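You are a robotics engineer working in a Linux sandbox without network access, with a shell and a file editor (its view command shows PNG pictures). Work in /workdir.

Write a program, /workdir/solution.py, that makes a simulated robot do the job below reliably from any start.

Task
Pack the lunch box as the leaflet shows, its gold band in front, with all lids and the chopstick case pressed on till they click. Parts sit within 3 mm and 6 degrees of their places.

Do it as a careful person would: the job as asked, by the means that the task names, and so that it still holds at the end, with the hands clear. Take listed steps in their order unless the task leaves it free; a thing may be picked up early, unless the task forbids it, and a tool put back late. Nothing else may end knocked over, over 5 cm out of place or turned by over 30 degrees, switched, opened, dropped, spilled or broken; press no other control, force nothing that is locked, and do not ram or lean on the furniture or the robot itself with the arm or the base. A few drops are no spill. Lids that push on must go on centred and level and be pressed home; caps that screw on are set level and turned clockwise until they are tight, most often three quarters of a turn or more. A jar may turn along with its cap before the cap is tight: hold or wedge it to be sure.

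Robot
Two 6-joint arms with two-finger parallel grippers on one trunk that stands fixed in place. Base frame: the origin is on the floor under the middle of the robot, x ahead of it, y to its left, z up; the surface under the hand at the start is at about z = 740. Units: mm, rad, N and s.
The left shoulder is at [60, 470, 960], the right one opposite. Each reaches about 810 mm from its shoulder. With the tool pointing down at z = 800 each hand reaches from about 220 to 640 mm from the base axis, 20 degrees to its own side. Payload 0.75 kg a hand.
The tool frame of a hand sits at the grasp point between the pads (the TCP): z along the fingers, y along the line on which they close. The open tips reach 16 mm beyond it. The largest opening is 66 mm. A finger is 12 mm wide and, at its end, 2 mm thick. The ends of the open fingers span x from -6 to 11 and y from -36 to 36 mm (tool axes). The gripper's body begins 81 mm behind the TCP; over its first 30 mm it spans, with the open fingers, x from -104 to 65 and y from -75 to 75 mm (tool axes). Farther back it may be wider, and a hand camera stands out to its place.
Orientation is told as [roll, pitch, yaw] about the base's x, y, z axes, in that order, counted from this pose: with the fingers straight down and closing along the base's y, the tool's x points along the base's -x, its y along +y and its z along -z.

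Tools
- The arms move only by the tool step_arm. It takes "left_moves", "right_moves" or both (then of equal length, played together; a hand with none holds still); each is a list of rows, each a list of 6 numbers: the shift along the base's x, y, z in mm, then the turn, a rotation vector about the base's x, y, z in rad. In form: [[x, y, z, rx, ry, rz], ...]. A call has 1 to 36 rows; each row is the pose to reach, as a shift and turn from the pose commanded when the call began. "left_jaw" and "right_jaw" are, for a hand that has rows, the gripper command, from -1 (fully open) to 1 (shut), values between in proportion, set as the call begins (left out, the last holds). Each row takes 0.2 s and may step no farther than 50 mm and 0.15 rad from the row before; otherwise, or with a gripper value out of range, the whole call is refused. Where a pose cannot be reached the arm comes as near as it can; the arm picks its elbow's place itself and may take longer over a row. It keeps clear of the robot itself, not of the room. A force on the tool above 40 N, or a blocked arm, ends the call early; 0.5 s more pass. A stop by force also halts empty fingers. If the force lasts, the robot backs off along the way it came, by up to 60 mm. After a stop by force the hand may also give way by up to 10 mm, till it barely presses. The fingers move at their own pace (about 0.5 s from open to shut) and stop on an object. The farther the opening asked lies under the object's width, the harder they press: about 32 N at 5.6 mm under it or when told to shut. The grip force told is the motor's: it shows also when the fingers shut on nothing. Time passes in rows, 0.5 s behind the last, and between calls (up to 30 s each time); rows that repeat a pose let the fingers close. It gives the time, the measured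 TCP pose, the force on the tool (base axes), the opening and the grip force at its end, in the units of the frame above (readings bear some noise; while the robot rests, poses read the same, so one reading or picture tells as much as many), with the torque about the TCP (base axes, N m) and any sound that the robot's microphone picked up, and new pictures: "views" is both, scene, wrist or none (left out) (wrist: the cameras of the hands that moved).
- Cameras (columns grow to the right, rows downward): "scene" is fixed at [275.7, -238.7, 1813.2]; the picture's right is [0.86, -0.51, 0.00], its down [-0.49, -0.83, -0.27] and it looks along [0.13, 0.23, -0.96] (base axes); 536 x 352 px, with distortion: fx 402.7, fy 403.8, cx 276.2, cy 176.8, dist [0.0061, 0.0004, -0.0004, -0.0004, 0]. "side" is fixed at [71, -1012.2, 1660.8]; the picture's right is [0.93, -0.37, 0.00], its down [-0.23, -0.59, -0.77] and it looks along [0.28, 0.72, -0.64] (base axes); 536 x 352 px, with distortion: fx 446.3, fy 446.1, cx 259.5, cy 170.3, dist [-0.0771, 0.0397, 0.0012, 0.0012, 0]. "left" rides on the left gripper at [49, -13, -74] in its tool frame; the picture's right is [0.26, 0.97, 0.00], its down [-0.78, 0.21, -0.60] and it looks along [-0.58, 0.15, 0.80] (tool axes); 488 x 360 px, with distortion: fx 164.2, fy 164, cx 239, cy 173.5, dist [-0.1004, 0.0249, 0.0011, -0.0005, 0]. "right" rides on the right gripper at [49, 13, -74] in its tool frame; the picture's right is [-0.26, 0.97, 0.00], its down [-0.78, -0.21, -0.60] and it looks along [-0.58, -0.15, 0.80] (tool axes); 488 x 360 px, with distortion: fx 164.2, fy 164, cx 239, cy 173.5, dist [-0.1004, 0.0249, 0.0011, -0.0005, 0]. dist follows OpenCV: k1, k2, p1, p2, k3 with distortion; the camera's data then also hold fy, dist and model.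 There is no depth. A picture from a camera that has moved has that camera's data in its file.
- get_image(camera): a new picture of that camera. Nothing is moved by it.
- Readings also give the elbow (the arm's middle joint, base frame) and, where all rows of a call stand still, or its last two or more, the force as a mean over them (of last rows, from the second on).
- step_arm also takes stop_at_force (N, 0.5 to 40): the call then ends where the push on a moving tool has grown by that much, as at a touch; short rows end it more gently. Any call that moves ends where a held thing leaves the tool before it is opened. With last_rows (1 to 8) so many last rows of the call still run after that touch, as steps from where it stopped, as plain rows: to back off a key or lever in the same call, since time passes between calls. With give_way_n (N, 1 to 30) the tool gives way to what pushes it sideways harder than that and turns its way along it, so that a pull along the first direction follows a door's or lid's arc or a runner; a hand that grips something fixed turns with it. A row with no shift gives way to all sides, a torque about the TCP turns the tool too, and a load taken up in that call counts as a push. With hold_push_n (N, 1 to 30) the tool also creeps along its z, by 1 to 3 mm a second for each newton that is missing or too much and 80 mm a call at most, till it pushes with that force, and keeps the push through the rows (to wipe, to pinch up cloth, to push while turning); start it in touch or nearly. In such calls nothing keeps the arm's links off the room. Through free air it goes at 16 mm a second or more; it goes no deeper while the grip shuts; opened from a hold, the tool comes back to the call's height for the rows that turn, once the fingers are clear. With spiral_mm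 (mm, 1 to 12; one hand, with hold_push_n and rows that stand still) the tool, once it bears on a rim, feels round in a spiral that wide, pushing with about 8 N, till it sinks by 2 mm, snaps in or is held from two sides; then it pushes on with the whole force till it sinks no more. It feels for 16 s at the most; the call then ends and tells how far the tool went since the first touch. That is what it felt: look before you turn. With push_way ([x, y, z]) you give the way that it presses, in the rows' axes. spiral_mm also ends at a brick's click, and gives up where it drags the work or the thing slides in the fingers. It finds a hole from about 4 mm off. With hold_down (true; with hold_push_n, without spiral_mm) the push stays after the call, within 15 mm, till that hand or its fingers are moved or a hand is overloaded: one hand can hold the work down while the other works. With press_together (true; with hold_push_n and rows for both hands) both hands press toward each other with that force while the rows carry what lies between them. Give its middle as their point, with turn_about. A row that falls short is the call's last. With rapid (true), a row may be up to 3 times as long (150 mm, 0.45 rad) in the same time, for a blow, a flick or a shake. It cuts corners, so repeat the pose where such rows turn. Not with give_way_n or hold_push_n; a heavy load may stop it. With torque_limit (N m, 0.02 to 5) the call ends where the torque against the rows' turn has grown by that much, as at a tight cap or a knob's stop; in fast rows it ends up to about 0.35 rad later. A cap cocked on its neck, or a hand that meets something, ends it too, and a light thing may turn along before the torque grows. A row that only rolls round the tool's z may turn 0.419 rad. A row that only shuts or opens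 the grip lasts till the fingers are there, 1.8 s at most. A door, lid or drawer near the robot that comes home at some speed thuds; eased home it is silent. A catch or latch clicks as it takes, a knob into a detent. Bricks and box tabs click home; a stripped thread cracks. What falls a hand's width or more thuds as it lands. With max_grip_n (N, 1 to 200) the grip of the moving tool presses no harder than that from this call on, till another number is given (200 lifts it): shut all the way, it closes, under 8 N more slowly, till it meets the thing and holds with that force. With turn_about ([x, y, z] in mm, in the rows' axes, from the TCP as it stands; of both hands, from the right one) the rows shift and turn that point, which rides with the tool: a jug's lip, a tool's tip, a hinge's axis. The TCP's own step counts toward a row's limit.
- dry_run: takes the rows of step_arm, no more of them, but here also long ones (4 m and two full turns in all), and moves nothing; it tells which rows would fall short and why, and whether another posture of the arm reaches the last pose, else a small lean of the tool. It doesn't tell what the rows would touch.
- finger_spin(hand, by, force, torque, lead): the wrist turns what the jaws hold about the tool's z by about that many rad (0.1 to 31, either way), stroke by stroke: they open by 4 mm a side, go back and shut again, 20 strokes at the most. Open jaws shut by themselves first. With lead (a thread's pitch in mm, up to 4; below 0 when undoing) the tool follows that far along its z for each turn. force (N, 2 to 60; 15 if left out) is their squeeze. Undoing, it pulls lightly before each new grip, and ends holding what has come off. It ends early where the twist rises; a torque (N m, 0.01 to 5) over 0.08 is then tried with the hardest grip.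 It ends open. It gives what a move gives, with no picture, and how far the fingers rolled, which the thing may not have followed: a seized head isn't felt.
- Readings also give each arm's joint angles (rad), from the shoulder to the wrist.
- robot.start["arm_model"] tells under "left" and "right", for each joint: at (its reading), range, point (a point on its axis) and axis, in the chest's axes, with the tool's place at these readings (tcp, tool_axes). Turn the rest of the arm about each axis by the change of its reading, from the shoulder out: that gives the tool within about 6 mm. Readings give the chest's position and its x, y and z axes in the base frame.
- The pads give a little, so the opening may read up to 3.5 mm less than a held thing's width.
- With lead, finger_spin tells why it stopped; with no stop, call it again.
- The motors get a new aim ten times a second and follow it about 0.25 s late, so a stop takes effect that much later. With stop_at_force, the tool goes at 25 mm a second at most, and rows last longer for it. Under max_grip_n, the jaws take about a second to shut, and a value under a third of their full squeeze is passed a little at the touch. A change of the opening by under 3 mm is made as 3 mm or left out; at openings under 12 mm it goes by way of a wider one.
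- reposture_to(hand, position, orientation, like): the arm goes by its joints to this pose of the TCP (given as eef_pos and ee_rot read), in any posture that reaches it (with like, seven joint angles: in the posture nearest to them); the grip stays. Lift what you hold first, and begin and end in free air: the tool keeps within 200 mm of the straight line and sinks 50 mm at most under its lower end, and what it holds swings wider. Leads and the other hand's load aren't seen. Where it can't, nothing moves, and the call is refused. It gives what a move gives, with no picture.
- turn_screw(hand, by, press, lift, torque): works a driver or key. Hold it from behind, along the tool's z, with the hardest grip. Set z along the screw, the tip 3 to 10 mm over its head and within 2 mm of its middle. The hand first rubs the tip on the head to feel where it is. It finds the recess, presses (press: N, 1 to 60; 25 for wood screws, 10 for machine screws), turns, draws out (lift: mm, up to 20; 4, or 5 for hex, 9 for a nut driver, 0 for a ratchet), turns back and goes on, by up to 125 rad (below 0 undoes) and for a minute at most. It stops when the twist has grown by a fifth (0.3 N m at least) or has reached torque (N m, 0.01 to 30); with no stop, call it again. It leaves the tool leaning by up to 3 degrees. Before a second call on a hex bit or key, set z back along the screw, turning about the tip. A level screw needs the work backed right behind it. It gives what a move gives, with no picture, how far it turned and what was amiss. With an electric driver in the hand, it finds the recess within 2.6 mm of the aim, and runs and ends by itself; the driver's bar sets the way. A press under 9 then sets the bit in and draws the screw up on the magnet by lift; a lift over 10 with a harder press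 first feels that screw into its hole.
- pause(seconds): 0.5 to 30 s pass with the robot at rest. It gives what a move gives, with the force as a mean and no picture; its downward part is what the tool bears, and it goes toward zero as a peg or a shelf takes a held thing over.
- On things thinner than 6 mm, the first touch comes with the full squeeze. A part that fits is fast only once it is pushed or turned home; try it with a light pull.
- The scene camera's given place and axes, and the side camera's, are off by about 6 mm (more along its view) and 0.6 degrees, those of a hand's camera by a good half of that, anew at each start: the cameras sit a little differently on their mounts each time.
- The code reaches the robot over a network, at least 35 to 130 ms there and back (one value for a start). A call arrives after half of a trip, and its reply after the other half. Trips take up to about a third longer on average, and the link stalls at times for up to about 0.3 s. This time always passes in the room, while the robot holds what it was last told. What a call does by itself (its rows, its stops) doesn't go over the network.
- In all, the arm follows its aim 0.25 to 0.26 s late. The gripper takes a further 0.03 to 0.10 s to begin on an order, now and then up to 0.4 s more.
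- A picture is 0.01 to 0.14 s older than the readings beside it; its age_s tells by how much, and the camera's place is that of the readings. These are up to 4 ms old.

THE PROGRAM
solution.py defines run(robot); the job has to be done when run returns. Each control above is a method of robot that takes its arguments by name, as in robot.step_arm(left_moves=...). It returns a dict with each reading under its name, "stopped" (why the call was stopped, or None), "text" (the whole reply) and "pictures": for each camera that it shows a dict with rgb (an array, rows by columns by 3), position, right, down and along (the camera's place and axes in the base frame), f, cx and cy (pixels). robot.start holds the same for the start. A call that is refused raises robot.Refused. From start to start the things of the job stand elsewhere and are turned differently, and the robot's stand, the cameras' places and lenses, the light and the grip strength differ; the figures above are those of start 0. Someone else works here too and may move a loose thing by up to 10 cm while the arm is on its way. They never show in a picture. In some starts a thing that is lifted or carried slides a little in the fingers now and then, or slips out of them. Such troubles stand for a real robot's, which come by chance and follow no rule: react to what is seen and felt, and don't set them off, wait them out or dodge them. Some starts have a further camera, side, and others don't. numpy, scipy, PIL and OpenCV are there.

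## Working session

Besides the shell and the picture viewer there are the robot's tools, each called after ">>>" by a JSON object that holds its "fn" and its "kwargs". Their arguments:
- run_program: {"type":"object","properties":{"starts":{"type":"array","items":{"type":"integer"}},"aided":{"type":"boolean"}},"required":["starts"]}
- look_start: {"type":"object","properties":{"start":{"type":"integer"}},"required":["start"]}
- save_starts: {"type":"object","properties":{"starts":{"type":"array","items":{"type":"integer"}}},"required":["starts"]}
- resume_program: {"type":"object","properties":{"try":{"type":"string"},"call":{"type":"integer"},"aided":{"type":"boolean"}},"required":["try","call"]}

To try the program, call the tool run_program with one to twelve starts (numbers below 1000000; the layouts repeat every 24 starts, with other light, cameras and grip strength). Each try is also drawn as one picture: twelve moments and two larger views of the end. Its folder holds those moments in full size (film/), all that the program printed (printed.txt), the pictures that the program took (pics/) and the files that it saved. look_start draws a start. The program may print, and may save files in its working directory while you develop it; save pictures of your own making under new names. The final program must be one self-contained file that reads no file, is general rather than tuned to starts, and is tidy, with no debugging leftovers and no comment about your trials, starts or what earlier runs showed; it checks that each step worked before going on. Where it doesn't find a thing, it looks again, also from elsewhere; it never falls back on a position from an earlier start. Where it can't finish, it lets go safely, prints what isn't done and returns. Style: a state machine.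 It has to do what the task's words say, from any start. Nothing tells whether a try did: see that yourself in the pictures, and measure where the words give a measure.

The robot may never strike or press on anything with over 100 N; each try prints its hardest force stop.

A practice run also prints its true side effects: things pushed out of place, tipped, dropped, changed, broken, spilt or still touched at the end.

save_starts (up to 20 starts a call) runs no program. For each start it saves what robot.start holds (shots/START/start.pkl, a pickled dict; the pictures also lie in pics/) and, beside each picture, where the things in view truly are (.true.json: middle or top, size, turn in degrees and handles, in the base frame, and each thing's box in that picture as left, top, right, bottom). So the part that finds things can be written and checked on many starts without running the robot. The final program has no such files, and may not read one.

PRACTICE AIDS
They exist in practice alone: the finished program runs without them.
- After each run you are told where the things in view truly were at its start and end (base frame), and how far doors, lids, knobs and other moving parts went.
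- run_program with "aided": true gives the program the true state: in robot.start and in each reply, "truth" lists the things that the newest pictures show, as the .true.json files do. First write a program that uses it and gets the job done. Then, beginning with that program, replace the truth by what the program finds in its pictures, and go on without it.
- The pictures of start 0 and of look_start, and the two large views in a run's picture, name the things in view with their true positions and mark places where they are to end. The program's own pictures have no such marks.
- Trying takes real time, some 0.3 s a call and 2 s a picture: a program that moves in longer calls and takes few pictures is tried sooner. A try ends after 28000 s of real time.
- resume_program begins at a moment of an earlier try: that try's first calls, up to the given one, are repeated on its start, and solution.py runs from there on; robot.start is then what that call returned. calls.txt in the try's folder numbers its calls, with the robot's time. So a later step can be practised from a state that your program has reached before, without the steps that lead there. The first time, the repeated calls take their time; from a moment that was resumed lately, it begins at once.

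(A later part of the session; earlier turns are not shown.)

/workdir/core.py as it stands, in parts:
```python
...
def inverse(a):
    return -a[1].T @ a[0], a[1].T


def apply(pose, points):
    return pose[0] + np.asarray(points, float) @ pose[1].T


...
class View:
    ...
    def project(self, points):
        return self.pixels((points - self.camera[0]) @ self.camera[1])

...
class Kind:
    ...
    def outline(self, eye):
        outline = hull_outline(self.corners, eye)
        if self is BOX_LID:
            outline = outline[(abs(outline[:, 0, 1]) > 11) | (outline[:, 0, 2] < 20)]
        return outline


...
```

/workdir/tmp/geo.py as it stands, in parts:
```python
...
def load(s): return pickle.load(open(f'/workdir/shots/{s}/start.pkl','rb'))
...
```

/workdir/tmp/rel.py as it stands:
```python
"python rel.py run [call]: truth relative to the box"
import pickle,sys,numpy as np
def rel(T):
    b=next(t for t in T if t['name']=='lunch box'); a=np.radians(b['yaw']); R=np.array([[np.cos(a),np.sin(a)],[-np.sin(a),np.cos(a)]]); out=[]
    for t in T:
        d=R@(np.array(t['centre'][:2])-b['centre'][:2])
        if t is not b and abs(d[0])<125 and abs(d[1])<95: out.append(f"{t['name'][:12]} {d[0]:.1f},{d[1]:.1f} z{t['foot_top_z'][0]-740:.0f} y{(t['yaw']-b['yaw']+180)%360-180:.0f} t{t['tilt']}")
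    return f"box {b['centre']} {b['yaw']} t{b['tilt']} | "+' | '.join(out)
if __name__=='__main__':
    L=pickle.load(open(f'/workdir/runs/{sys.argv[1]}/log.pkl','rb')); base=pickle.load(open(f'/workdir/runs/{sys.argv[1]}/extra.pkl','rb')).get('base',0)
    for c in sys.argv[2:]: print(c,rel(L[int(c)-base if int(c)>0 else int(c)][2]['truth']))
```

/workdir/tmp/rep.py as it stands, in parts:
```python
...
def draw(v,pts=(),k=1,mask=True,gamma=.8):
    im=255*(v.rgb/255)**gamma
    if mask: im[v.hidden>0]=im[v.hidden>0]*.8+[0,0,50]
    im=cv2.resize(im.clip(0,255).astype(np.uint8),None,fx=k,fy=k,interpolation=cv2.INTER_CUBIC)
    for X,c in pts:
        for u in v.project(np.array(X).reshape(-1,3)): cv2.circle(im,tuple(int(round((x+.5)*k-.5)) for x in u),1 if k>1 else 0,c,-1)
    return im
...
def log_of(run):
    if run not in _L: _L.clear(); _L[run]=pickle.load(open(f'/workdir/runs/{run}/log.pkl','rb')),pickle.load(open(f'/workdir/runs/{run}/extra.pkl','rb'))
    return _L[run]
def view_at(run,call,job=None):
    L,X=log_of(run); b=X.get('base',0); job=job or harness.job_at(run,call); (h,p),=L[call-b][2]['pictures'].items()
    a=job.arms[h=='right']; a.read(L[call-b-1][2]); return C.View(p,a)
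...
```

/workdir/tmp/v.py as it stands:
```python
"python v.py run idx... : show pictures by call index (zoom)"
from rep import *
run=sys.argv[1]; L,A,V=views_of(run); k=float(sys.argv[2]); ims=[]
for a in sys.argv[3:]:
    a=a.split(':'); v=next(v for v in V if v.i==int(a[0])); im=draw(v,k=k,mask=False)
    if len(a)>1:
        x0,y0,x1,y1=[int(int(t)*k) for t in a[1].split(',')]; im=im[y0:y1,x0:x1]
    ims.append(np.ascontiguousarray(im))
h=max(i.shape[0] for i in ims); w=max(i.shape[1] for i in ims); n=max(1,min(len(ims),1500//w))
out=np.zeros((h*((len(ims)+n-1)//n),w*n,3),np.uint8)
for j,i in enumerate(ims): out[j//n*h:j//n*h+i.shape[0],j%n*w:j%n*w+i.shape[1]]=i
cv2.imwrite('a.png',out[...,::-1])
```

>>> {"fn": "run_program", "kwargs": {"starts": [18,7], "aided": true}}

```text
start 18: the program ran to its end; ended at 635 s after 337 calls; force stops 0; side effects: none; picture: runs/022_start18/film.png
truly, at the start (base frame, mm): lunch box middle [531.0, -136.0, 767.0], turned -93.0 degrees; long divider middle [667.0, 128.0, 767.0], turned -89.0 degrees; short divider middle [619.0, 127.0, 767.0], turned -89.0 degrees; small croquette middle [413.0, 194.0, 757.0], turned -88.0 degrees; small croquette middle [493.0, 196.0, 757.0], turned -88.0 degrees; chicken bite middle [416.0, 125.0, 760.0], turned -88.0 degrees; chicken bite middle [496.0, 127.0, 760.0], turned -88.0 degrees; rice roll slice middle [417.0, 58.0, 755.0], turned -88.0 degrees; rice roll slice middle [497.0, 60.0, 755.0], turned -88.0 degrees; kimchi cup middle [358.0, -94.0, 754.0], turned 179.0 degrees; kimchi cup middle [348.0, -404.0, 754.0], turned 154.0 degrees; cup lid middle [382.0, -191.0, 745.0], turned 109.0 degrees; cup lid middle [349.0, -292.0, 745.0], turned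 -91.0 degrees; lunch box lid middle [572.0, -400.0, 757.0], turned -82.0 degrees; chopstick case middle [410.0, -411.0, 749.0], turned -95.0 degrees; steel food tray middle [455.0, 127.0, 745.0], turned -88.0 degrees
truly, at the end (base frame, mm): lunch box middle [386.0, -120.0, 767.0], turned -102.0 degrees; long divider middle [386.0, -121.0, 767.0], turned -103.0 degrees; short divider middle [620.0, 128.0, 767.0], turned -89.0 degrees; small croquette middle [413.0, 194.0, 757.0], turned -88.0 degrees; small croquette middle [493.0, 196.0, 757.0], turned -88.0 degrees; chicken bite middle [416.0, 125.0, 760.0], turned -88.0 degrees; chicken bite middle [496.0, 127.0, 760.0], turned -88.0 degrees; rice roll slice middle [417.0, 58.0, 755.0], turned -88.0 degrees; rice roll slice middle [497.0, 60.0, 755.0], turned -88.0 degrees; kimchi cup middle [514.0, -379.0, 765.0], turned 149.0 degrees; kimchi cup middle [348.0, -404.0, 754.0], turned 154.0 degrees; cup lid middle [529.0, -493.0, 756.0], turned 78.0 degrees; cup lid middle [349.0, -292.0, 745.0], turned -91.0 degrees; lunch box lid middle [572.0, -400.0, 757.0], turned -82.0 degrees; chopstick case middle [410.0, -411.0, 749.0], turned -95.0 degrees; pizza box lid flap middle [508.0, -580.0, 741.0], turned to 0.0 degrees (shut 90.0, open 0.0)
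truly, parts that move: pizza box lid flap turns from 90 (shut) to 0 (open) degrees: 0 at the start, 0 to 0 on the way, 0 at the end
Giving up: the short divider is not found again.
Not done: the short divider is not packed.
Not done: the croquette is not packed.
Not done: the croquette is not packed.
Not done: the chicken bite is not packed.
Not done: the chicken bite is not packed.
Not done: the rice roll is not packed.
Not done: the rice roll is not packed.
Not done: the kimchi cup is not packed.
Not done: the kimchi cup is not packed.
Not done: the cup lid is not packed.
Not done: the cup lid is not packed.
Not done: the box lid is not packed.
Not done: the chopstick case is not packed.

start 7: the program ran to its end; ended at 2016 s after 1213 calls; force stops 0; side effects: none; picture: runs/022_start7/film.png
truly, at the start (base frame, mm): lunch box middle [462.0, -33.0, 767.0], turned -92.0 degrees; long divider middle [529.0, 234.0, 767.0], turned -95.0 degrees; short divider middle [481.0, 238.0, 767.0], turned -95.0 degrees; small croquette middle [306.0, 300.0, 757.0], turned -99.0 degrees; small croquette middle [385.0, 287.0, 757.0], turned -99.0 degrees; chicken bite middle [295.0, 232.0, 760.0], turned -99.0 degrees; chicken bite middle [374.0, 219.0, 760.0], turned -99.0 degrees; rice roll slice middle [284.0, 166.0, 755.0], turned -99.0 degrees; rice roll slice middle [363.0, 153.0, 755.0], turned -99.0 degrees; kimchi cup middle [259.0, -22.0, 754.0], turned -60.0 degrees; kimchi cup middle [297.0, 53.0, 754.0], turned 122.0 degrees; cup lid middle [254.0, -103.0, 745.0], turned -56.0 degrees; cup lid middle [330.0, -170.0, 745.0], turned -173.0 degrees; lunch box lid middle [465.0, -289.0, 757.0], turned -90.0 degrees; chopstick case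 middle [286.0, -327.0, 749.0], turned -75.0 degrees; steel food tray middle [335.0, 226.0, 745.0], turned -99.0 degrees
truly, at the end (base frame, mm): lunch box middle [292.0, -14.0, 767.0], turned -95.0 degrees; long divider middle [292.0, -15.0, 767.0], turned -95.0 degrees; short divider middle [292.0, -15.0, 767.0], turned -5.0 degrees; small croquette middle [336.0, 13.0, 757.0], turned -95.0 degrees; small croquette middle [340.0, 63.0, 757.0], turned -95.0 degrees; chicken bite middle [327.0, -99.0, 760.0], turned -94.0 degrees; chicken bite middle [332.0, -50.0, 760.0], turned -96.0 degrees; rice roll slice middle [256.0, 70.0, 755.0], turned -96.0 degrees; rice roll slice middle [253.0, 20.0, 755.0], turned -96.0 degrees; kimchi cup middle [246.0, -41.0, 758.0], turned 32.0 degrees; kimchi cup middle [242.0, -93.0, 758.0], turned 151.0 degrees; cup lid middle [242.0, -93.0, 771.0], turned -83.0 degrees; cup lid middle [246.0, -41.0, 771.0], turned -96.0 degrees; lunch box lid middle [292.0, -14.0, 804.0], turned -95.0 degrees; chopstick case middle [292.0, -14.0, 824.0], turned -95.0 degrees; pizza box lid flap middle [408.0, -480.0, 741.0], turned to 0.0 degrees (shut 90.0, open 0.0)
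truly, parts that move: pizza box lid flap turns from 90 (shut) to 0 (open) degrees: 0 at the start, 0 to 0 on the way, 0 at the end
```

```bash
cd /workdir/tmp; ls ../runs | tail -4; python placed.py 022_start7; python rel.py 022_start7 -1; grep -v -e ' sink ' -e nudge ../runs/022_start18/dbg.txt | awk -F'[][ ]' '$2>=215' | cut -c1-140 | head -90
```

```text
021_start12
021_start7
022_start18
022_start7
347 left long  divider [0.2 0.1 0. ] 179.9 False None 0: 1.0,0.1 y-1
396 left short  divider [ 0.1 -0.1  0. ] 179.8 False None 0: 0.0,0.0 y90
437 left croquette  [-1.7 -0.7  0. ] 0.5 False is 1.8 mm and 0 degrees off its place -30: 0.0,-1.2 y0
453 left croquette  [-1.  -1.2  0. ] 1.3 False None -30: -0.8,-2.3 y0
490 left croquette  [-0.8 -1.1  0. ] 0.7 False None -30: 0.0,-1.2 y0 | -82: -0.2,-1.6 y0
532 left chicken  bite [ 3.1 -0.4  0. ] 2.5 False is 3.1 mm and 2 degrees off its place 82: 4.5,1.0 y-3
552 right chicken  bite [1.  0.3 0. ] 6.4 False is 1.0 mm and 6 degrees off its place 82: 0.5,0.6 y-7
586 right chicken  bite [-0.1  0.5  0. ] 0.8 False None 82: -0.6,1.4 y1
627 left chicken  bite [0.4 0.2 0. ] 1.2 False None 82: 0.2,-1.0 y0 | 30: 2.0,-0.3 y-1
660 left rice  roll [0.3 0.4 0. ] 0.3 False None -30: 0.0,0.4 y-2
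701 left rice  roll [ 0.7 -0.3  0. ] 0.5 False None -82: -0.1,-0.0 y-1 | -30: 0.0,0.4 y-2
738 right kimchi  cup [ 0.5 -0.1  0. ] 6.7 False None 30: 0.3,-0.2 y125
769 right kimchi  cup [ 0.1 -0.3  0. ] 5.7 False None 30: 0.3,-0.2 y125 | 82: 0.6,-0.8 y-112
841 right cup  lid [-1.8  0.4  0. ] 0.6 True is 1.8 mm and 0 degrees off its place 30: -2.8,0.5 y-2
864 left cup  lid [-0.3 -0.8  0. ] 174.0 True None 30: -1.7,-0.4 y-1
1098 right cup  lid [ 0.7 -0.4  0. ] 179.8 True None 82: 0.5,0.2 y13 | 30: -0.7,-0.3 y-1
1155 right box  lid [-0.1 -0.9  0. ] 179.9 True None 0: 0.0,0.0 y0
1211 right chopstick  case [0.5 0.9 0. ] 0.2 True None 0: 0.0,0.0 y0
-1 box [292.0, -14.0, 767.0] -95.0 t0 | long divider 1.0,0.1 z4 y0 t0 | short divide 1.0,0.1 z4 y90 t0 | small croque -30.7,41.5 z4 y0 t0 | small croque -80.9,41.1 z4 y0 t0 | chicken bite 81.6,42.3 z4 y1 t0 | chicken bite 32.4,43.0 z4 y-1 t0 | rice roll sl -80.5,-43.2 z4 y-1 t0 | rice roll sl -30.5,-41.8 z4 y-1 t0 | kimchi cup 30.9,-43.5 z4 y127 t0 | kimchi cup 83.1,-42.9 z4 y-114 t0 | cup lid 83.1,-42.9 z26 y12 t0 | cup lid 30.9,-43.5 z26 y-1 t0 | lunch box li 0.0,0.0 z47 y0 t0 | chopstick ca 0.0,0.0 z75 y0 t0
[217 402s] part long divider left [ 0.1  0.4 -0.  -0.2] 0.94 173
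[220 411s] part long divider left [ 1.4 -0.6  0.2  0.5] 0.74 96
[220 411s] STATE take long divider
[223 413s] part long divider left [ 0.1 -0.5  0.1 -0. ] 0.66 77
[229 425s] gripped 2.4 30.6 [-0.6  0.6 -2.5 -0.4  0.1  0. ]
[231 428s] STATE carry long divider
[234 434s] held [ 2.7 -0.2 -0.5 -0.5  1.   1. ] ([0.96], 23) 2.4
[234 434s] box left [-0.   0.  -0.  -0.2] 0.97 28
[238 440s] held [-0.1 -0.4 -0.   0.2  0.   0.4] ([0.91], 21) 2.4
[238 440s] box left [-0.1  0.  -0.  -0. ] 0.9 19
[240 444s] over [ 0.7 -0.1  0.6 -0.  -0.6 -0.2]
[240 444s] STATE slot_in long divider
[261 472s] down [ 0.6  1.5 -0.3 -0.9  0.8  0.9] 13.4
[266 481s] STATE inspect long divider
[268 482s] box left [-0.  -0.9 -0.1 -0.1] 0.93 54
[268 482s] part long divider left [-0.1  0.2  0.2  0.3] 0.86 111
[268 482s] PLACED long divider [-0.2 -0.2  0. ] 179.8 False None
[268 482s] STATE next_step long divider
[268 482s] STATE approach short divider
[268 482s] plan left 14.7 [50.  0. 35.] 30.0 True
[271 488s] part short divider left [1.4 0.2 0.  2.8] 0.37 49
[271 488s] STATE search_part short divider
[274 491s] cand short divider 0.95 [624.2 130.8 744. ] 0.32 46
[274 491s] cand short divider 0.47 [629.7  45.  744. ] 0.22 21
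[274 491s] cand short divider 0.41 [622.2 219.3 744. ] 0.23 33
[277 497s] cand short divider 0.93 [624.2 130.9 743.8] 0.35 99
[277 497s] cand short divider 0.41 [629.9  43.9 744. ] 0.19 39
[277 497s] cand short divider 0.4 [622.1 218.3 744. ] 0.26 64
[280 504s] cand short divider 0.94 [623.9 131.  743.7] 0.38 161
[280 504s] cand short divider 0.41 [622.2 218.4 744. ] 0.27 89
[280 504s] cand short divider 0.39 [629.6  46.5 743.9] 0.19 63
[283 509s] cand short divider 0.93 [624.  131.  743.7] 0.38 160
[283 509s] cand short divider 0.52 [392.2 -98.9 744.1] 0.36 48
[283 509s] cand short divider 0.39 [ 381.2 -154.5  744. ] 0.37 45
[286 514s] cand short divider 0.93 [624.  131.  743.7] 0.38 160
[286 514s] cand short divider 0.52 [ 390.3 -101.4  744.1] 0.25 62
[286 514s] cand short divider 0.39 [ 373.4 -196.   744.1] 0.24 42
[289 522s] cand short divider 0.93 [624.  131.  743.7] 0.38 160
[289 522s] cand short divider 0.52 [391.4 -99.9 744.1] 0.32 97
[289 522s] cand short divider 0.39 [ 373.4 -196.   744.1] 0.24 42
[292 529s] cand short divider 0.93 [624.  131.  743.7] 0.38 160
[292 529s] cand short divider 0.52 [391.4 -99.9 744.1] 0.32 97
[292 529s] cand short divider 0.39 [ 373.4 -196.   744.1] 0.24 42
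[295 535s] cand short divider 0.93 [624.  131.  743.7] 0.38 160
[295 535s] cand short divider 0.52 [391.4 -99.9 744.1] 0.32 97
[295 535s] cand short divider 0.39 [ 373.4 -196.   744.1] 0.24 42
[298 542s] cand short divider 0.93 [624.  131.  743.7] 0.38 160
[298 542s] cand short divider 0.52 [391.4 -99.9 744.1] 0.32 97
[298 542s] cand short divider 0.39 [ 377.7 -167.2  744. ] 0.33 98
[301 549s] cand short divider 0.92 [623.9 131.1 743.8] 0.39 128
[301 549s] cand short divider 0.52 [391.4 -99.9 744.1] 0.32 97
[301 549s] cand short divider 0.39 [ 377.7 -167.2  744. ] 0.33 98
[304 555s] cand short divider 0.91 [624.1 131.1 743.9] 0.34 93
[304 555s] cand short divider 0.52 [391.4 -99.9 744.1] 0.32 97
[304 555s] cand short divider 0.39 [ 377.7 -167.2  744. ] 0.33 98
[307 564s] cand short divider 0.93 [623.7 131.  743.9] 0.4 106
[307 564s] cand short divider 0.52 [391.4 -99.9 744.1] 0.32 97
[307 564s] cand short divider 0.39 [ 368.2 -199.8  744. ] 0.2 42
[307 564s] cand short divider 0.37 [628.5  45.3 743.9] 0.25 71
[311 574s] cand short divider 0.93 [623.7 131.  743.9] 0.4 106
[311 574s] cand short divider 0.37 [628.5  45.3 743.9] 0.25 71
[314 581s] cand short divider 0.93 [623.7 131.  743.9] 0.4 106
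[314 581s] cand short divider 0.37 [632.3  35.5 744. ] 0.23 70
[317 589s] cand short divider 0.93 [623.7 131.  743.9] 0.4 106
[317 589s] cand short divider 0.37 [631.3  36.3 743.9] 0.22 83
[320 594s] cand short divider 0.93 [623.7 131.  743.9] 0.4 106
[320 594s] cand short divider 0.37 [632.7  35.7 744.1] 0.27 67
[323 600s] cand short divider 0.93 [623.7 131.  743.9] 0.4 106
[323 600s] cand short divider 0.37 [632.7  36.6 744.2] 0.31 93
[326 607s] cand short divider 0.93 [623.7 131.  743.9] 0.4 106
[326 607s] cand short divider 0.37 [632.7  36.6 744.2] 0.31 93
[329 614s] cand short divider 0.93 [624.9 129.7 743.6] 0.43 152
[329 614s] cand short divider 0.4 [446.9 101.1 743.9] 0.15 33
[329 614s] cand short divider 0.37 [632.7  36.6 744.2] 0.31 93
[332 620s] cand short divider 0.93 [626.1 128.7 743.9] 0.55 199
[332 620s] cand short divider 0.4 [446.9 101.1 743.9] 0.15 33
[332 620s] cand short divider 0.37 [631.4  39.9 744. ] 0.21 75
[335 629s] FAILED the short divider is not found again
[335 629s] STATE finish short divider
```

```bash
cd /workdir/tmp; sed -n 40,80p rep.py; cat > ov.py <<'E'
"python ov.py run zoom call:partindex ... : outline overlay of a part as known at the next state"
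from rep import *
run=sys.argv[1]; k=float(sys.argv[2]); ims=[]
for a in sys.argv[3:]:
    c,n=map(int,a.split(':')); job,v=view_at(run,c); p=job.scene.parts[n]
    o=p.kind.outline(C.apply(C.inverse(p.pose),v.camera[0])); P=C.apply(p.pose,o[:,0])
    im=draw(v,[(P,(0,255,255))],k=k,mask=False); u=(v.project(P)*k); m=u.mean(0).astype(int); h=250
    im=cv2.copyMakeBorder(im,h,h,h,h,0); m=np.clip(m,0,[488*k,360*k]).astype(int); ims.append(im[m[1]:m[1]+2*h,m[0]:m[0]+2*h])
n=min(3,len(ims)); ims+=[ims[0]*0]*(-len(ims)%n)
cv2.imwrite('a.png',np.vstack([np.hstack(ims[i:i+n]) for i in range(0,len(ims),n)])[...,::-1])
E
python - <<'E'
import pickle
L=pickle.load(open('/workdir/runs/022_start18/log.pkl','rb')); last=None
for i,(n,k,r) in enumerate(L):
    t=[(t['centre'],t['yaw'],t['tilt']) for t in r.get('truth',[]) if t['name']=='short divider']
    if t and t!=last: print(i,t); last=t
E
```

```text
    if run not in _L: _L.clear(); _L[run]=pickle.load(open(f'/workdir/runs/{run}/log.pkl','rb')),pickle.load(open(f'/workdir/runs/{run}/extra.pkl','rb'))
    return _L[run]
def view_at(run,call,job=None):
    L,X=log_of(run); b=X.get('base',0); job=job or harness.job_at(run,call); (h,p),=L[call-b][2]['pictures'].items()
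    a=job.arms[h=='right']; a.read(L[call-b-1][2]); return C.View(p,a)
def truth_at(run,call):
    L,X=log_of(run); return L[call-X.get('base',0)][2]['truth']
0 [([619.0, 127.0, 767.0], -89.0, 0)]
229 [([626.0, 128.0, 767.0], -90.0, 4)]
230 [([620.0, 128.0, 767.0], -89.0, 7)]
```

```bash
cd /workdir/tmp; sed -i 's/job,v=view_at(run,c);/job=harness.job_at(run,c); v=view_at(run,c,job);/' ov.py; python ov.py 022_start18 3 271:1 274:1 220:1 223:1 277:1 280:1; grep -v -e ' sink ' ../runs/022_start18/dbg.txt | awk -F'[][ ]' '$2>=205 && $2<=232' | cut -c1-140; python - <<'E'
import pickle
L=pickle.load(open('/workdir/runs/022_start18/log.pkl','rb')); last=None
for i in range(222,233):
    n,k,r=L[i]
    print(i,n,r.get('left_eef_pos'),r.get('left_ee_rot'),r.get('left_gripper_width'),r.get('left_force'),[(t['centre'],t['yaw'],t['tilt']) for t in r.get('truth',[]) if 'divider' in t['name']])
E
```

```text
[212 393s] level left 0.03 [375.2 -57.6 744. ]
[214 396s] STATE next_step 
[214 396s] STATE approach long divider
[214 396s] plan left 43.9 [80.  0. 35.] 25.0 True
[217 402s] part long divider left [ 0.1  0.4 -0.  -0.2] 0.94 173
[220 411s] part long divider left [ 1.4 -0.6  0.2  0.5] 0.74 96
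[220 411s] STATE take long divider
[223 413s] part long divider left [ 0.1 -0.5  0.1 -0. ] 0.66 77
[227 421s]   nudge [-0.2 -1.6]
[228 422s]   nudge [ 0.1 -0.7]
[229 425s] gripped 2.4 30.6 [-0.6  0.6 -2.5 -0.4  0.1  0. ]
[231 428s] STATE carry long divider
222 pause [669.1, 220.6, 823.8] [0.256, -0.487, -1.661] 66.1 [-0.6, 0.4, 2.2] [([667.0, 128.0, 767.0], -89.0, 0), ([619.0, 127.0, 767.0], -89.0, 0), ([643.0, 128.0, 747.0], -89.0, 0)]
223 get_image None None None None [([667.0, 128.0, 767.0], -89.0, 0), ([619.0, 127.0, 767.0], -89.0, 0), ([643.0, 128.0, 747.0], -89.0, 0)]
224 step_arm [669.0, 220.6, 822.4] [0.255, -0.494, -1.658] 23.8 [-7.4, 1.8, 2.4] [([667.0, 128.0, 767.0], -89.0, 0), ([619.0, 127.0, 767.0], -89.0, 0), ([643.0, 128.0, 747.0], -89.0, 0)]
225 step_arm [669.5, 218.7, 823.5] [0.259, -0.489, -1.661] 23.8 [-1.6, -0.1, 3.0] [([667.0, 128.0, 767.0], -89.0, 0), ([619.0, 127.0, 767.0], -89.0, 0), ([643.0, 128.0, 747.0], -89.0, 0)]
226 step_arm [668.8, 218.6, 822.5] [0.257, -0.494, -1.662] 23.8 [-9.1, 2.4, 0.9] [([667.0, 128.0, 767.0], -89.0, 0), ([619.0, 127.0, 767.0], -89.0, 0), ([643.0, 128.0, 747.0], -89.0, 0)]
227 step_arm [668.9, 219.5, 796.2] [0.248, -0.492, -1.655] 23.8 [-1.9, 0.7, 3.3] [([667.0, 128.0, 767.0], -89.0, 0), ([619.0, 127.0, 767.0], -89.0, 0), ([643.0, 128.0, 747.0], -89.0, 0)]
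228 step_arm [668.7, 218.7, 796.3] [0.246, -0.496, -1.651] 23.8 [-3.9, 0.6, 2.3] [([667.0, 128.0, 767.0], -89.0, 0), ([619.0, 127.0, 767.0], -89.0, 0), ([643.0, 128.0, 747.0], -89.0, 0)]
229 step_arm [668.3, 218.6, 793.7] [0.253, -0.499, -1.653] 2.4 [11.7, -3.3, 2.2] [([667.0, 127.0, 768.0], -90.0, 15), ([626.0, 128.0, 767.0], -90.0, 4), ([648.0, 128.0, 747.0], -90.0, 0)]
230 step_arm [668.8, 219.0, 813.5] [0.25, -0.49, -1.656] 2.4 [11.4, -3.2, -6.1] [([669.0, 128.0, 787.0], -89.0, 16), ([620.0, 128.0, 767.0], -89.0, 7), ([646.0, 129.0, 747.0], -89.0, 0)]
231 step_arm [666.9, 220.3, 847.7] [0.246, -0.489, -1.657] 2.4 [3.9, -1.8, -6.6] [([668.0, 130.0, 822.0], -89.0, 16), ([620.0, 128.0, 767.0], -89.0, 7), ([646.0, 129.0, 747.0], -89.0, 0)]
232 step_arm [406.7, -30.9, 890.8] [-0.091, -0.491, -1.761] 2.4 [-12.3, 12.7, -0.4] [([381.0, -122.0, 862.0], -103.0, 1), ([620.0, 128.0, 767.0], -89.0, 7)]
```

View /workdir/tmp/a.png

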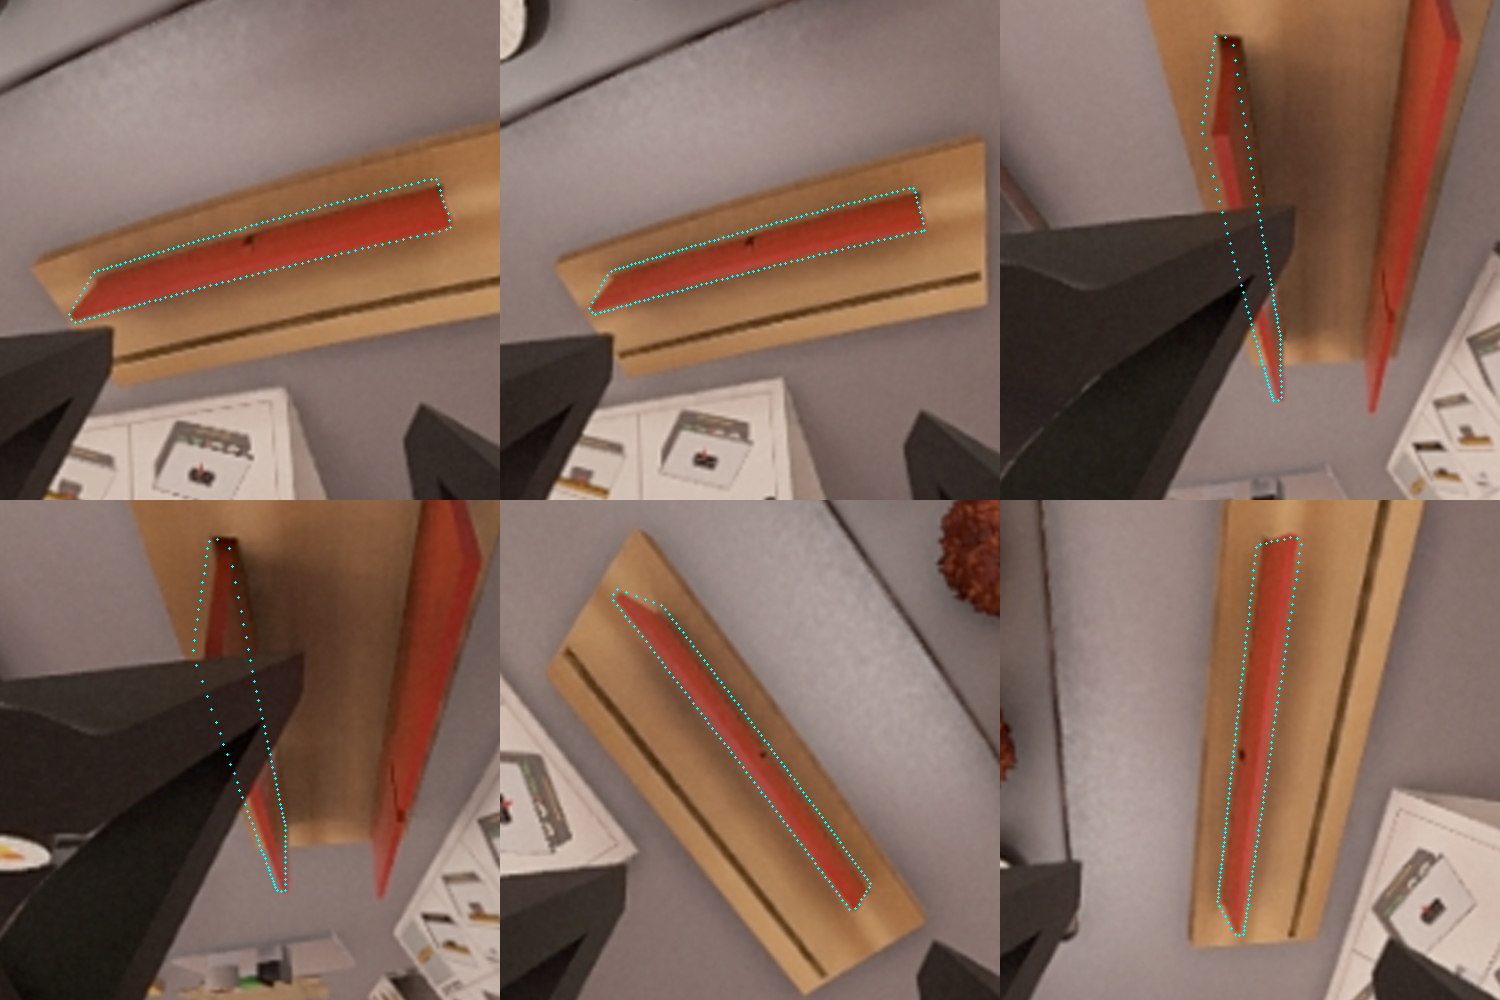

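```bash
cd /workdir/tmp; grep -v -e 'nudge' -e ' box ' ../runs/022_start7/dbg.txt | awk -F'[][ ]' '$2>=769 && $2<=1100' | cut -c1-120 | awk '{ $2=""; print }' | grep -v -e 'sink' | head -150
```

```text
[769  part kimchi cup right [-0.3 -0. -0.4 0. ] 0.83 40
[769  PLACED kimchi cup [ 0.1 -0.3 0. ] 5.7 False None
[769  STATE next_step kimchi cup
[769  STATE approach cup lid
[769  plan right 3.5 [0. 0. 7.] 0.0 True
[772  part cup lid right [ 1. 0.8 -0.5 -0. ] 1.0 58
[775  part cup lid right [-0.2 0.1 -0.5 0. ] 1.0 57
[775  STATE take cup lid
[778  part cup lid right [-0.3 0.3 -0.6 0. ] 0.88 49
[782  gripped 46.7 5.8 [-0.3 -0.1 1.1 0.1 0.2 -1. ]
[784  STATE carry cup lid
[787  held [ 0.6 -1.1 0.2 2.7 1.8 -0. ] ([0.71], 30) 46.7
[787  part kimchi cup right [-0.2 -0.2 -0. -0. ] 0.91 10
[791  held [ 0. 0.3 -0.8 1.2 0.3 -0. ] ([0.79], 33) 46.7
[791  part kimchi cup right [0. 0. 0. 0.] 0.0 0
[793  over [-0.7 0.3 -0.7 -0.3 0.2 0.2]
[793  STATE set_on cup lid
[804  down [-0.6 0.1 1. 0.7 -0.2 -0.3] 6.0
[807  STATE release cup lid
[811  STATE press cup lid
[813  part cup lid right [-0.5 -0.9 0.4 -0. ] 1.0 57
[827  contact [-0. 0.4 0. ] 9.9
[836  KEY heard snap
[836  pressed [ 0.4 1.7 -1.3] 19.7
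[839  STATE inspect cup lid
[841  part cup lid right [ 1.1 2.6 0.6 -0. ] 1.0 57
[841  PLACED cup lid [-1.8 0.4 0. ] 0.6 True is 1.8 mm and 0 degrees off its place
[841  STATE next_step cup lid
[841  STATE approach cup lid
[841  plan left 4.0 [0. 0. 7.] 5.0 True
[845  part cup lid left [0. 0.5 0.3 0. ] 1.0 57
[845  STATE take cup lid
[848  part cup lid left [-0.1 0. 0.2 -0. ] 0.95 54
[854  gripped 46.7 4.8 [ 0.3 1.1 -3.5 0.5 -0.2 0. ]
[854  STATE ease_in cup lid
[858  down [-0.1 0.1 -0.7 -0.8 1.2 0.3] 1.1
[862  STATE inspect cup lid
[864  part cup lid left [-0.8 0.4 -0.1 0. ] 1.0 57
[864  PLACED cup lid [-0.3 -0.8 0. ] 174.0 True None
[864  STATE next_step cup lid
[864  STATE approach cup lid
[864  plan right 4.1 [0. 0. 7.] 5.0 True
[868  part cup lid right [ 0.5 -0.3 -0.5 -0. ] 1.0 58
[871  part cup lid right [-0.7 0.5 -0.6 0. ] 0.96 55
[871  STATE take cup lid
[874  part cup lid right [ 0.1 0.1 -1. -0. ] 0.89 49
[880  gripped 46.4 8.4 [ 0.3 0.2 -1. -0.6 -0.7 0.6]
[882  STATE carry cup lid
[885  held [ 0.9 -1.4 -1.6 3.2 0.7 0. ] ([0.64, 0.74], 27) 46.2
[885  part kimchi cup right [-0.6 0.5 0. -0. ] 0.82 9
[889  held [ -2. -1.8 6.9 -27.7 40. 0.3] ([0.31, 0.67], 28) 46.2
[889  part kimchi cup right [-0.1 0.4 0. 0. ] 0.8 8
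[892  over [-0.3 0.3 -1. 0.2 0.3 0.1]
[892  STATE set_on cup lid
[901  KEY right hand out of reach, approached as far as the arm can row 1 (row 1: the arm would meet the robot's b
[903  KEY right hand out of reach, approached as far as the arm can row 1 (row 1: the arm would meet the robot's b
[905  KEY right hand out of reach, approached as far as the arm can row 1 (row 1: the arm would meet the robot's b
[907  KEY right hand out of reach, approached as far as the arm can row 1 (row 1: the arm would meet the robot's b
[909  KEY right hand out of reach, approached as far as the arm can row 1 (row 1: the arm would meet the robot's b
[911  KEY right hand out of reach, approached as far as the arm can row 1 (row 1: the arm would meet the robot's b
[913  KEY right hand out of reach, approached as far as the arm can row 1 (row 1: the arm would meet the robot's b
[915  KEY right hand out of reach, approached as far as the arm can row 1 (row 1: the arm would meet the robot's b
[917  KEY right hand out of reach, approached as far as the arm can row 1 (row 1: the arm would meet the robot's b
[919  KEY right hand out of reach, approached as far as the arm can row 1 (row 1: the arm would meet the robot's b
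[921  KEY right hand out of reach, approached as far as the arm can row 1 (row 1: the arm would meet the robot's b
[923  KEY right hand out of reach, approached as far as the arm can row 1 (row 1: the arm would meet the robot's b
[925  KEY right hand out of reach, approached as far as the arm can row 1 (row 1: the arm would meet the robot's b
[927  KEY right hand out of reach, approached as far as the arm can row 1 (row 1: the arm would meet the robot's b
[928  down [-0.5 -2.9 14.3 0.8 3. -4.9] 5.3
[928  STATE try_again cup lid
[929  STATE carry cup lid
[932  held [ 2.7 4.4 -6.7 12. 5.3 0.1] ([0.64, 0.8], 37) 46.4
[932  part kimchi cup right [ 0.4 0. 0. -0. ] 1.0 3
[936  held [ 0.1 0.1 -0. 0.7 0.8 0. ] ([0.87], 39) 46.4
[936  part kimchi cup right [0. 0. 0. 0.] 0.0 0
[938  over [ 0.5 -0.1 -0.2 -0.2 -0. -0.5]
[938  STATE set_on cup lid
[943  down [ 2.8 -1.1 7. -0.5 -0.8 0.4] 11.7
[943  STATE try_again cup lid
[944  STATE carry cup lid
[947  held [-0.2 -0.1 0.2 0.3 0.6 -0. ] ([0.72], 33) 46.4
[947  part kimchi cup right [0. 0. 0. 0.] 0.0 0
[951  held [ 0.1 0.1 -0.2 0.2 0.9 -0. ] ([0.87], 40) 46.4
[951  part kimchi cup right [0. 0. 0. 0.] 0.0 0
[954  over [ 0.2 0.1 -0.4 0.1 -0.3 -0.1]
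[954  STATE set_on cup lid
[967  down [ 0.7 -0.9 6. 1.4 1.9 -2. ] 14.8
[967  STATE try_again cup lid
[968  STATE carry cup lid
[971  held [ 0.1 0.2 -0.5 0.7 -0.1 -0. ] ([0.78], 36) 46.2
[971  part kimchi cup right [0. 0. 0. 0.] 0.0 0
[975  held [ 0.2 0.1 -0.2 1.1 -0.3 -0. ] ([0.93], 43) 46.2
[975  part kimchi cup right [0. 0. 0. 0.] 0.0 0
[977  over [ 0.3 0. -1.4 -0.6 0.1 -0.1]
[977  STATE set_on cup lid
[983  down [ 1.4 -0.8 6.6 -0.3 -1. -0.1] 9.9
[983  STATE try_again cup lid
[984  STATE carry cup lid
[987  held [-0.1 -0.1 0.2 0.5 -0.5 0. ] ([0.78], 36) 46.2
[987  part kimchi cup right [0. 0. 0. 0.] 0.0 0
[991  held [ 0.2 0.2 -0.3 0.8 -0.6 0. ] ([0.91], 42) 46.2
[991  part kimchi cup right [0. 0. 0. 0.] 0.0 0
[995  over [-0.5 -0.2 -0.1 -0.2 0.2 -0.1]
[995  STATE set_on cup lid
[1006  down [ 0.6 -0. 5.8 0.6 0.1 -0.6] 8.5
[1006  STATE try_again cup lid
[1007  STATE carry cup lid
[1010  held [-0.1 -0. 0.2 0.5 -0.2 0. ] ([0.8], 37) 46.2
[1010  part kimchi cup right [0. 0. 0. 0.] 0.0 0
[1014  held [ 0.2 0. -0.1 0.4 -0.6 -0. ] ([0.87], 40) 46.2
[1014  part kimchi cup right [0. 0. 0. 0.] 0.0 0
[1015  STOPPED stopped in row 33 (right hand): the held thing left the tool; the commanded pose is now the measure
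[1015  STATE recover cup lid
[1021  STATE search_part cup lid
[1024  cand cup lid 0.95 [246.6 -88.2 767.5] 0.97 57
[1024  STATE next_step cup lid
[1024  STATE approach cup lid
[1024  plan right 10.9 [0. 0. 7.] 15.0 True
[1027  part cup lid right [ 1.7 -1.2 1. 0. ] 1.0 58
[1027  STATE take cup lid
[1030  part cup lid right [-0.5 0.1 1.2 0. ] 0.98 57
[1036  gripped 46.7 5.5 [-0.9 1. 3. -0. -0.1 1.1]
[1038  STATE carry cup lid
[1042  held [1.2 0.2 2.5 1.9 1.7 0. ] ([1.0], 45) 47.0
[1042  part kimchi cup right [0. 0. 0. 0.] 0.0 0
[1046  held [-0.2 -0.1 0.6 1.4 1. -0. ] ([0.95], 42) 47.0
[1046  part kimchi cup right [0. 0. 0. 0.] 0.0 0
[1048  over [ 0.1 -0.1 0.5 0.1 0.3 -0.5]
[1048  STATE set_on cup lid
[1063  down [-1.7 0.6 -0.5 -0.2 -0.6 1.5] 7.5
[1070  STATE release cup lid
[1074  STATE press cup lid
[1076  part cup lid right [-0.2 -4. 0. -0. ] 1.0 58
[1086  contact [-0.1 0.8 0.8] 10.6
[1093  KEY heard snap
[1093  pressed [-0.8 -0.6 -0.6] 17.5
[1096  STATE inspect cup lid
[1098  part cup lid right [-0.3 3.3 -0.1 -0. ] 1.0 59
[1098  PLACED cup lid [ 0.7 -0.4 0. ] 179.8 True None
[1098  STATE next_step cup lid
[1098  plan right 0.8 [ 0. 0. 22.] 0.0 True
```

```bash
cd /workdir/tmp; grep -e 'nudge' -e ' down ' -e gripped ../runs/022_start7/dbg.txt | awk -F'[][ ]' '$2>=400 && $2<=770' | cut -c1-100 | awk '{ $2=""; printf "%s%s", $0, (/nudge/?" ":"\n") }' | sed 's/ *nudge//g' | cut -c1-260
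```

```text
[415 [ 0.2 -1.4] [416 [-0.6 -0.7] [417  gripped 41.0 5.1 [ 0.7 0.6 -0.3 -0.4 -0.1 0.4]
[430 [-0.6 0.2] [431 [-0.4 0.1] [431  down [ 0.4 -0.1 0.4 -0.1 0.1 -0.1] 3.5
[446 [0.1 0.7] [447  gripped 41.3 4.6 [ 0.1 0.5 -0.7 0.5 0.4 -0.6]
[447 [ 0.4 -0.4] [447  down [-0.4 0.4 -0. 0.5 0.4 -0. ] 4.3
[467 [-0.5 -0.8] [468  gripped 41.3 4.1 [-0.8 1.5 -1. 0.6 0.4 -0.1]
[480 [ 0.7 -0.3] [481 [ 0.7 -0.3] [482 [ 0.6 -0.3] [483 [ 0.5 -0.6] [484 [ 0.3 -0.3] [484  down [-0.3 0.3 -0. 0.3 -0.1 0.3] 7.4
[503 [-0.5 -0.6] [504  gripped 37.8 4.0 [ 0.4 0.5 -0.4 -0.2 0. 0.2]
[519 [-0. 1.2] [520 [0.7 1.1] [521 [0.6 0.9] [522 [0.6 0.8] [523 [0.6 0.7] [524 [ 0.5 -1.4] [525 [ 0.5 -1.2] [526  down [-0.3 -0. 0.6 0.7 -0.4 0.5] 7.5
[542 [ 0.9 -0.3] [543  gripped 37.8 4.9 [-1. 0.8 0.7 -0. -0. 0.6]
[543 [0.8 3.9] [544 [1.1 3.3] [545 [0.8 0.8] [546 [-0.2 -0.4] [546  down [ 0.2 0.4 -0.3 2.2 -0.2 -5.1] 5.2
[562 [ 0.8 -1. ] [563 [ 0.9 -0.6] [565  gripped 37.8 3.4 [-0.8 -0.3 0.3 -0.5 -0.1 1.2]
[578 [ 0.7 -0.3] [579 [ 0.8 -0. ] [580 [-0.5 -0.1] [580  down [ 0.5 0.1 -0. -0.1 -0.4 0.9] 5.6
[601 [-0.7 -0.4] [602  gripped 37.8 3.5 [-0.2 1.4 -0.9 0.2 1. 0.2]
[615 [-2.4 0.7] [616 [-1.5 0. ] [617 [-0.9 -0.1] [618 [-1. -0.3] [619 [-0.3 -0.7] [620 [-0.1 -0.7] [621 [-0.1 -0.6] [621  down [ 0.1 0.6 0.9 -0.1 1.5 0.4] 3.0
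[641 [-1. -0.] [642  gripped 37.8 2.2 [ 1.2 0.6 0. 0. -0.2 -0.2]
[654 [-0.1 -0.3] [654  down [ 0.1 0.3 0.6 -0. 0.1 -0.3] 5.2
[674 [-0.7 -0.3] [675  gripped 37.8 1.9 [ 0.7 0.9 -0. 0.2 -0.3 0.4]
[688 [-1.1 -0.9] [689 [-1.2 -0.9] [690 [-1. -0.8] [691 [-0.9 -0.8] [692 [-0.9 -0.7] [693 [0.2 1.4] [694 [0.6 0.5] [695  down [-0.7 -0.4 0.1 -1. 1.4 1.9] 3.1
[714 [-0.4 -0.5] [715  gripped 40.0 3.1 [-0.4 0.2 0.5 0.3 0.3 -0.4]
[729 [1.3 0.6] [730 [ 1.1 -0.2] [731 [ 1. -0.3] [732 [0.2 0.1] [732  down [-0.2 -0.1 -1.1 -0.1 -0.8 1.2] 3.8
[750 [0.2 0.6] [751  gripped 39.7 6.0 [-0.4 -0.9 0.2 0.1 0.4 0.3]
[763 [0.5 0.3] [763  down [-0.5 -0.3 0.1 -0.5 0.1 -0.1] 3.4
```

```bash
cd /workdir/tmp; python - <<'E'
from rep import *
for run,cs in (('021_start12',[186,187,188,191,199]),('022_start7',[782,784,787,791,880,882,885,889,928,932,943,1006,1014,1015,1024,1036,1042,1063,1076])):
    L,X=log_of(run)
    for c in cs:
        print(run,c,[(t['name'][:3],t['centre'],t['tilt']) for t in L[c][2].get('truth',[]) if 'cup' in t['name'] and (run>'022' or t['centre'][2]>746)])
E
python v.py 022_start7 2 787:130,20,370,220 791:130,20,370,220 885:130,20,370,220 889:130,20,370,220 936:130,20,370,220 1042:130,20,370,220
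```

```text
021_start12 186 [('kim', [500.0, -428.0, 765.0], 0), ('kim', [344.0, -315.0, 754.0], 0), ('cup', [510.0, -315.0, 756.0], 0)]
021_start12 187 [('kim', [500.0, -428.0, 765.0], 0), ('kim', [344.0, -315.0, 754.0], 0), ('cup', [510.0, -315.0, 756.0], 0), ('cup', [346.0, -215.0, 764.0], 0)]
021_start12 188 [('kim', [500.0, -428.0, 765.0], 0), ('kim', [344.0, -315.0, 754.0], 0), ('cup', [510.0, -315.0, 756.0], 0), ('cup', [345.0, -215.0, 809.0], 0)]
021_start12 191 [('kim', [500.0, -428.0, 765.0], 0), ('kim', [344.0, -315.0, 754.0], 0), ('cup', [510.0, -315.0, 756.0], 0), ('cup', [502.0, -374.0, 843.0], 0)]
021_start12 199 [('kim', [500.0, -428.0, 765.0], 0), ('kim', [344.0, -315.0, 754.0], 0), ('cup', [510.0, -315.0, 756.0], 0), ('cup', [504.0, -373.0, 846.0], 9)]
022_start7 782 [('kim', [251.0, -39.0, 758.0], 0), ('kim', [246.0, -90.0, 758.0], 0), ('cup', [521.0, -375.0, 756.0], 0), ('cup', [409.0, -202.0, 756.0], 0)]
022_start7 784 [('kim', [251.0, -39.0, 758.0], 0), ('kim', [246.0, -90.0, 758.0], 0), ('cup', [521.0, -375.0, 756.0], 0), ('cup', [407.0, -202.0, 807.0], 0)]
022_start7 787 [('kim', [251.0, -39.0, 758.0], 0), ('kim', [246.0, -90.0, 758.0], 0), ('cup', [521.0, -375.0, 756.0], 0), ('cup', [248.0, -39.0, 841.0], 0)]
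022_start7 791 [('kim', [251.0, -39.0, 758.0], 0), ('kim', [246.0, -90.0, 758.0], 0), ('cup', [521.0, -375.0, 756.0], 0), ('cup', [253.0, -38.0, 804.0], 2)]
022_start7 880 [('kim', [251.0, -37.0, 758.0], 0), ('kim', [246.0, -90.0, 758.0], 0), ('cup', [522.0, -375.0, 756.0], 0), ('cup', [251.0, -37.0, 771.0], 0)]
022_start7 882 [('kim', [251.0, -37.0, 758.0], 0), ('kim', [246.0, -90.0, 758.0], 0), ('cup', [520.0, -374.0, 806.0], 0), ('cup', [251.0, -37.0, 771.0], 0)]
022_start7 885 [('kim', [251.0, -37.0, 758.0], 0), ('kim', [246.0, -90.0, 758.0], 0), ('cup', [245.0, -92.0, 839.0], 1), ('cup', [251.0, -37.0, 771.0], 0)]
022_start7 889 [('kim', [251.0, -37.0, 758.0], 0), ('kim', [246.0, -90.0, 758.0], 0), ('cup', [247.0, -87.0, 804.0], 2), ('cup', [251.0, -37.0, 771.0], 0)]
022_start7 928 [('kim', [250.0, -38.0, 758.0], 0), ('kim', [244.0, -91.0, 759.0], 6), ('cup', [249.0, -95.0, 779.0], 6), ('cup', [250.0, -38.0, 771.0], 0)]
022_start7 932 [('kim', [250.0, -38.0, 758.0], 0), ('kim', [246.0, -91.0, 758.0], 0), ('cup', [248.0, -93.0, 848.0], 9), ('cup', [250.0, -38.0, 771.0], 0)]
022_start7 943 [('kim', [250.0, -38.0, 758.0], 0), ('kim', [246.0, -91.0, 758.0], 0), ('cup', [248.0, -90.0, 778.0], 2), ('cup', [250.0, -38.0, 771.0], 0)]
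022_start7 1006 [('kim', [249.0, -38.0, 758.0], 0), ('kim', [246.0, -91.0, 758.0], 0), ('cup', [245.0, -89.0, 777.0], 3), ('cup', [249.0, -38.0, 771.0], 0)]
022_start7 1014 [('kim', [249.0, -38.0, 758.0], 0), ('kim', [246.0, -91.0, 758.0], 0), ('cup', [245.0, -90.0, 806.0], 3), ('cup', [249.0, -38.0, 771.0], 0)]
022_start7 1015 [('kim', [249.0, -38.0, 758.0], 0), ('kim', [246.0, -91.0, 758.0], 0), ('cup', [241.0, -89.0, 775.0], 13), ('cup', [249.0, -38.0, 771.0], 0)]
022_start7 1024 [('kim', [249.0, -38.0, 758.0], 0), ('kim', [246.0, -91.0, 758.0], 0), ('cup', [241.0, -89.0, 775.0], 13), ('cup', [249.0, -38.0, 771.0], 0)]
022_start7 1036 [('kim', [249.0, -38.0, 758.0], 0), ('kim', [245.0, -92.0, 758.0], 0), ('cup', [239.0, -88.0, 775.0], 11), ('cup', [249.0, -38.0, 771.0], 0)]
022_start7 1042 [('kim', [249.0, -38.0, 758.0], 0), ('kim', [245.0, -92.0, 758.0], 0), ('cup', [242.0, -89.0, 846.0], 11), ('cup', [249.0, -38.0, 771.0], 0)]
022_start7 1063 [('kim', [249.0, -38.0, 758.0], 0), ('kim', [246.0, -92.0, 758.0], 0), ('cup', [242.0, -89.0, 775.0], 9), ('cup', [249.0, -38.0, 771.0], 0)]
022_start7 1076 [('kim', [248.0, -41.0, 758.0], 0), ('kim', [244.0, -93.0, 758.0], 0), ('cup', [244.0, -93.0, 772.0], 0), ('cup', [248.0, -41.0, 771.0], 0)]
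```

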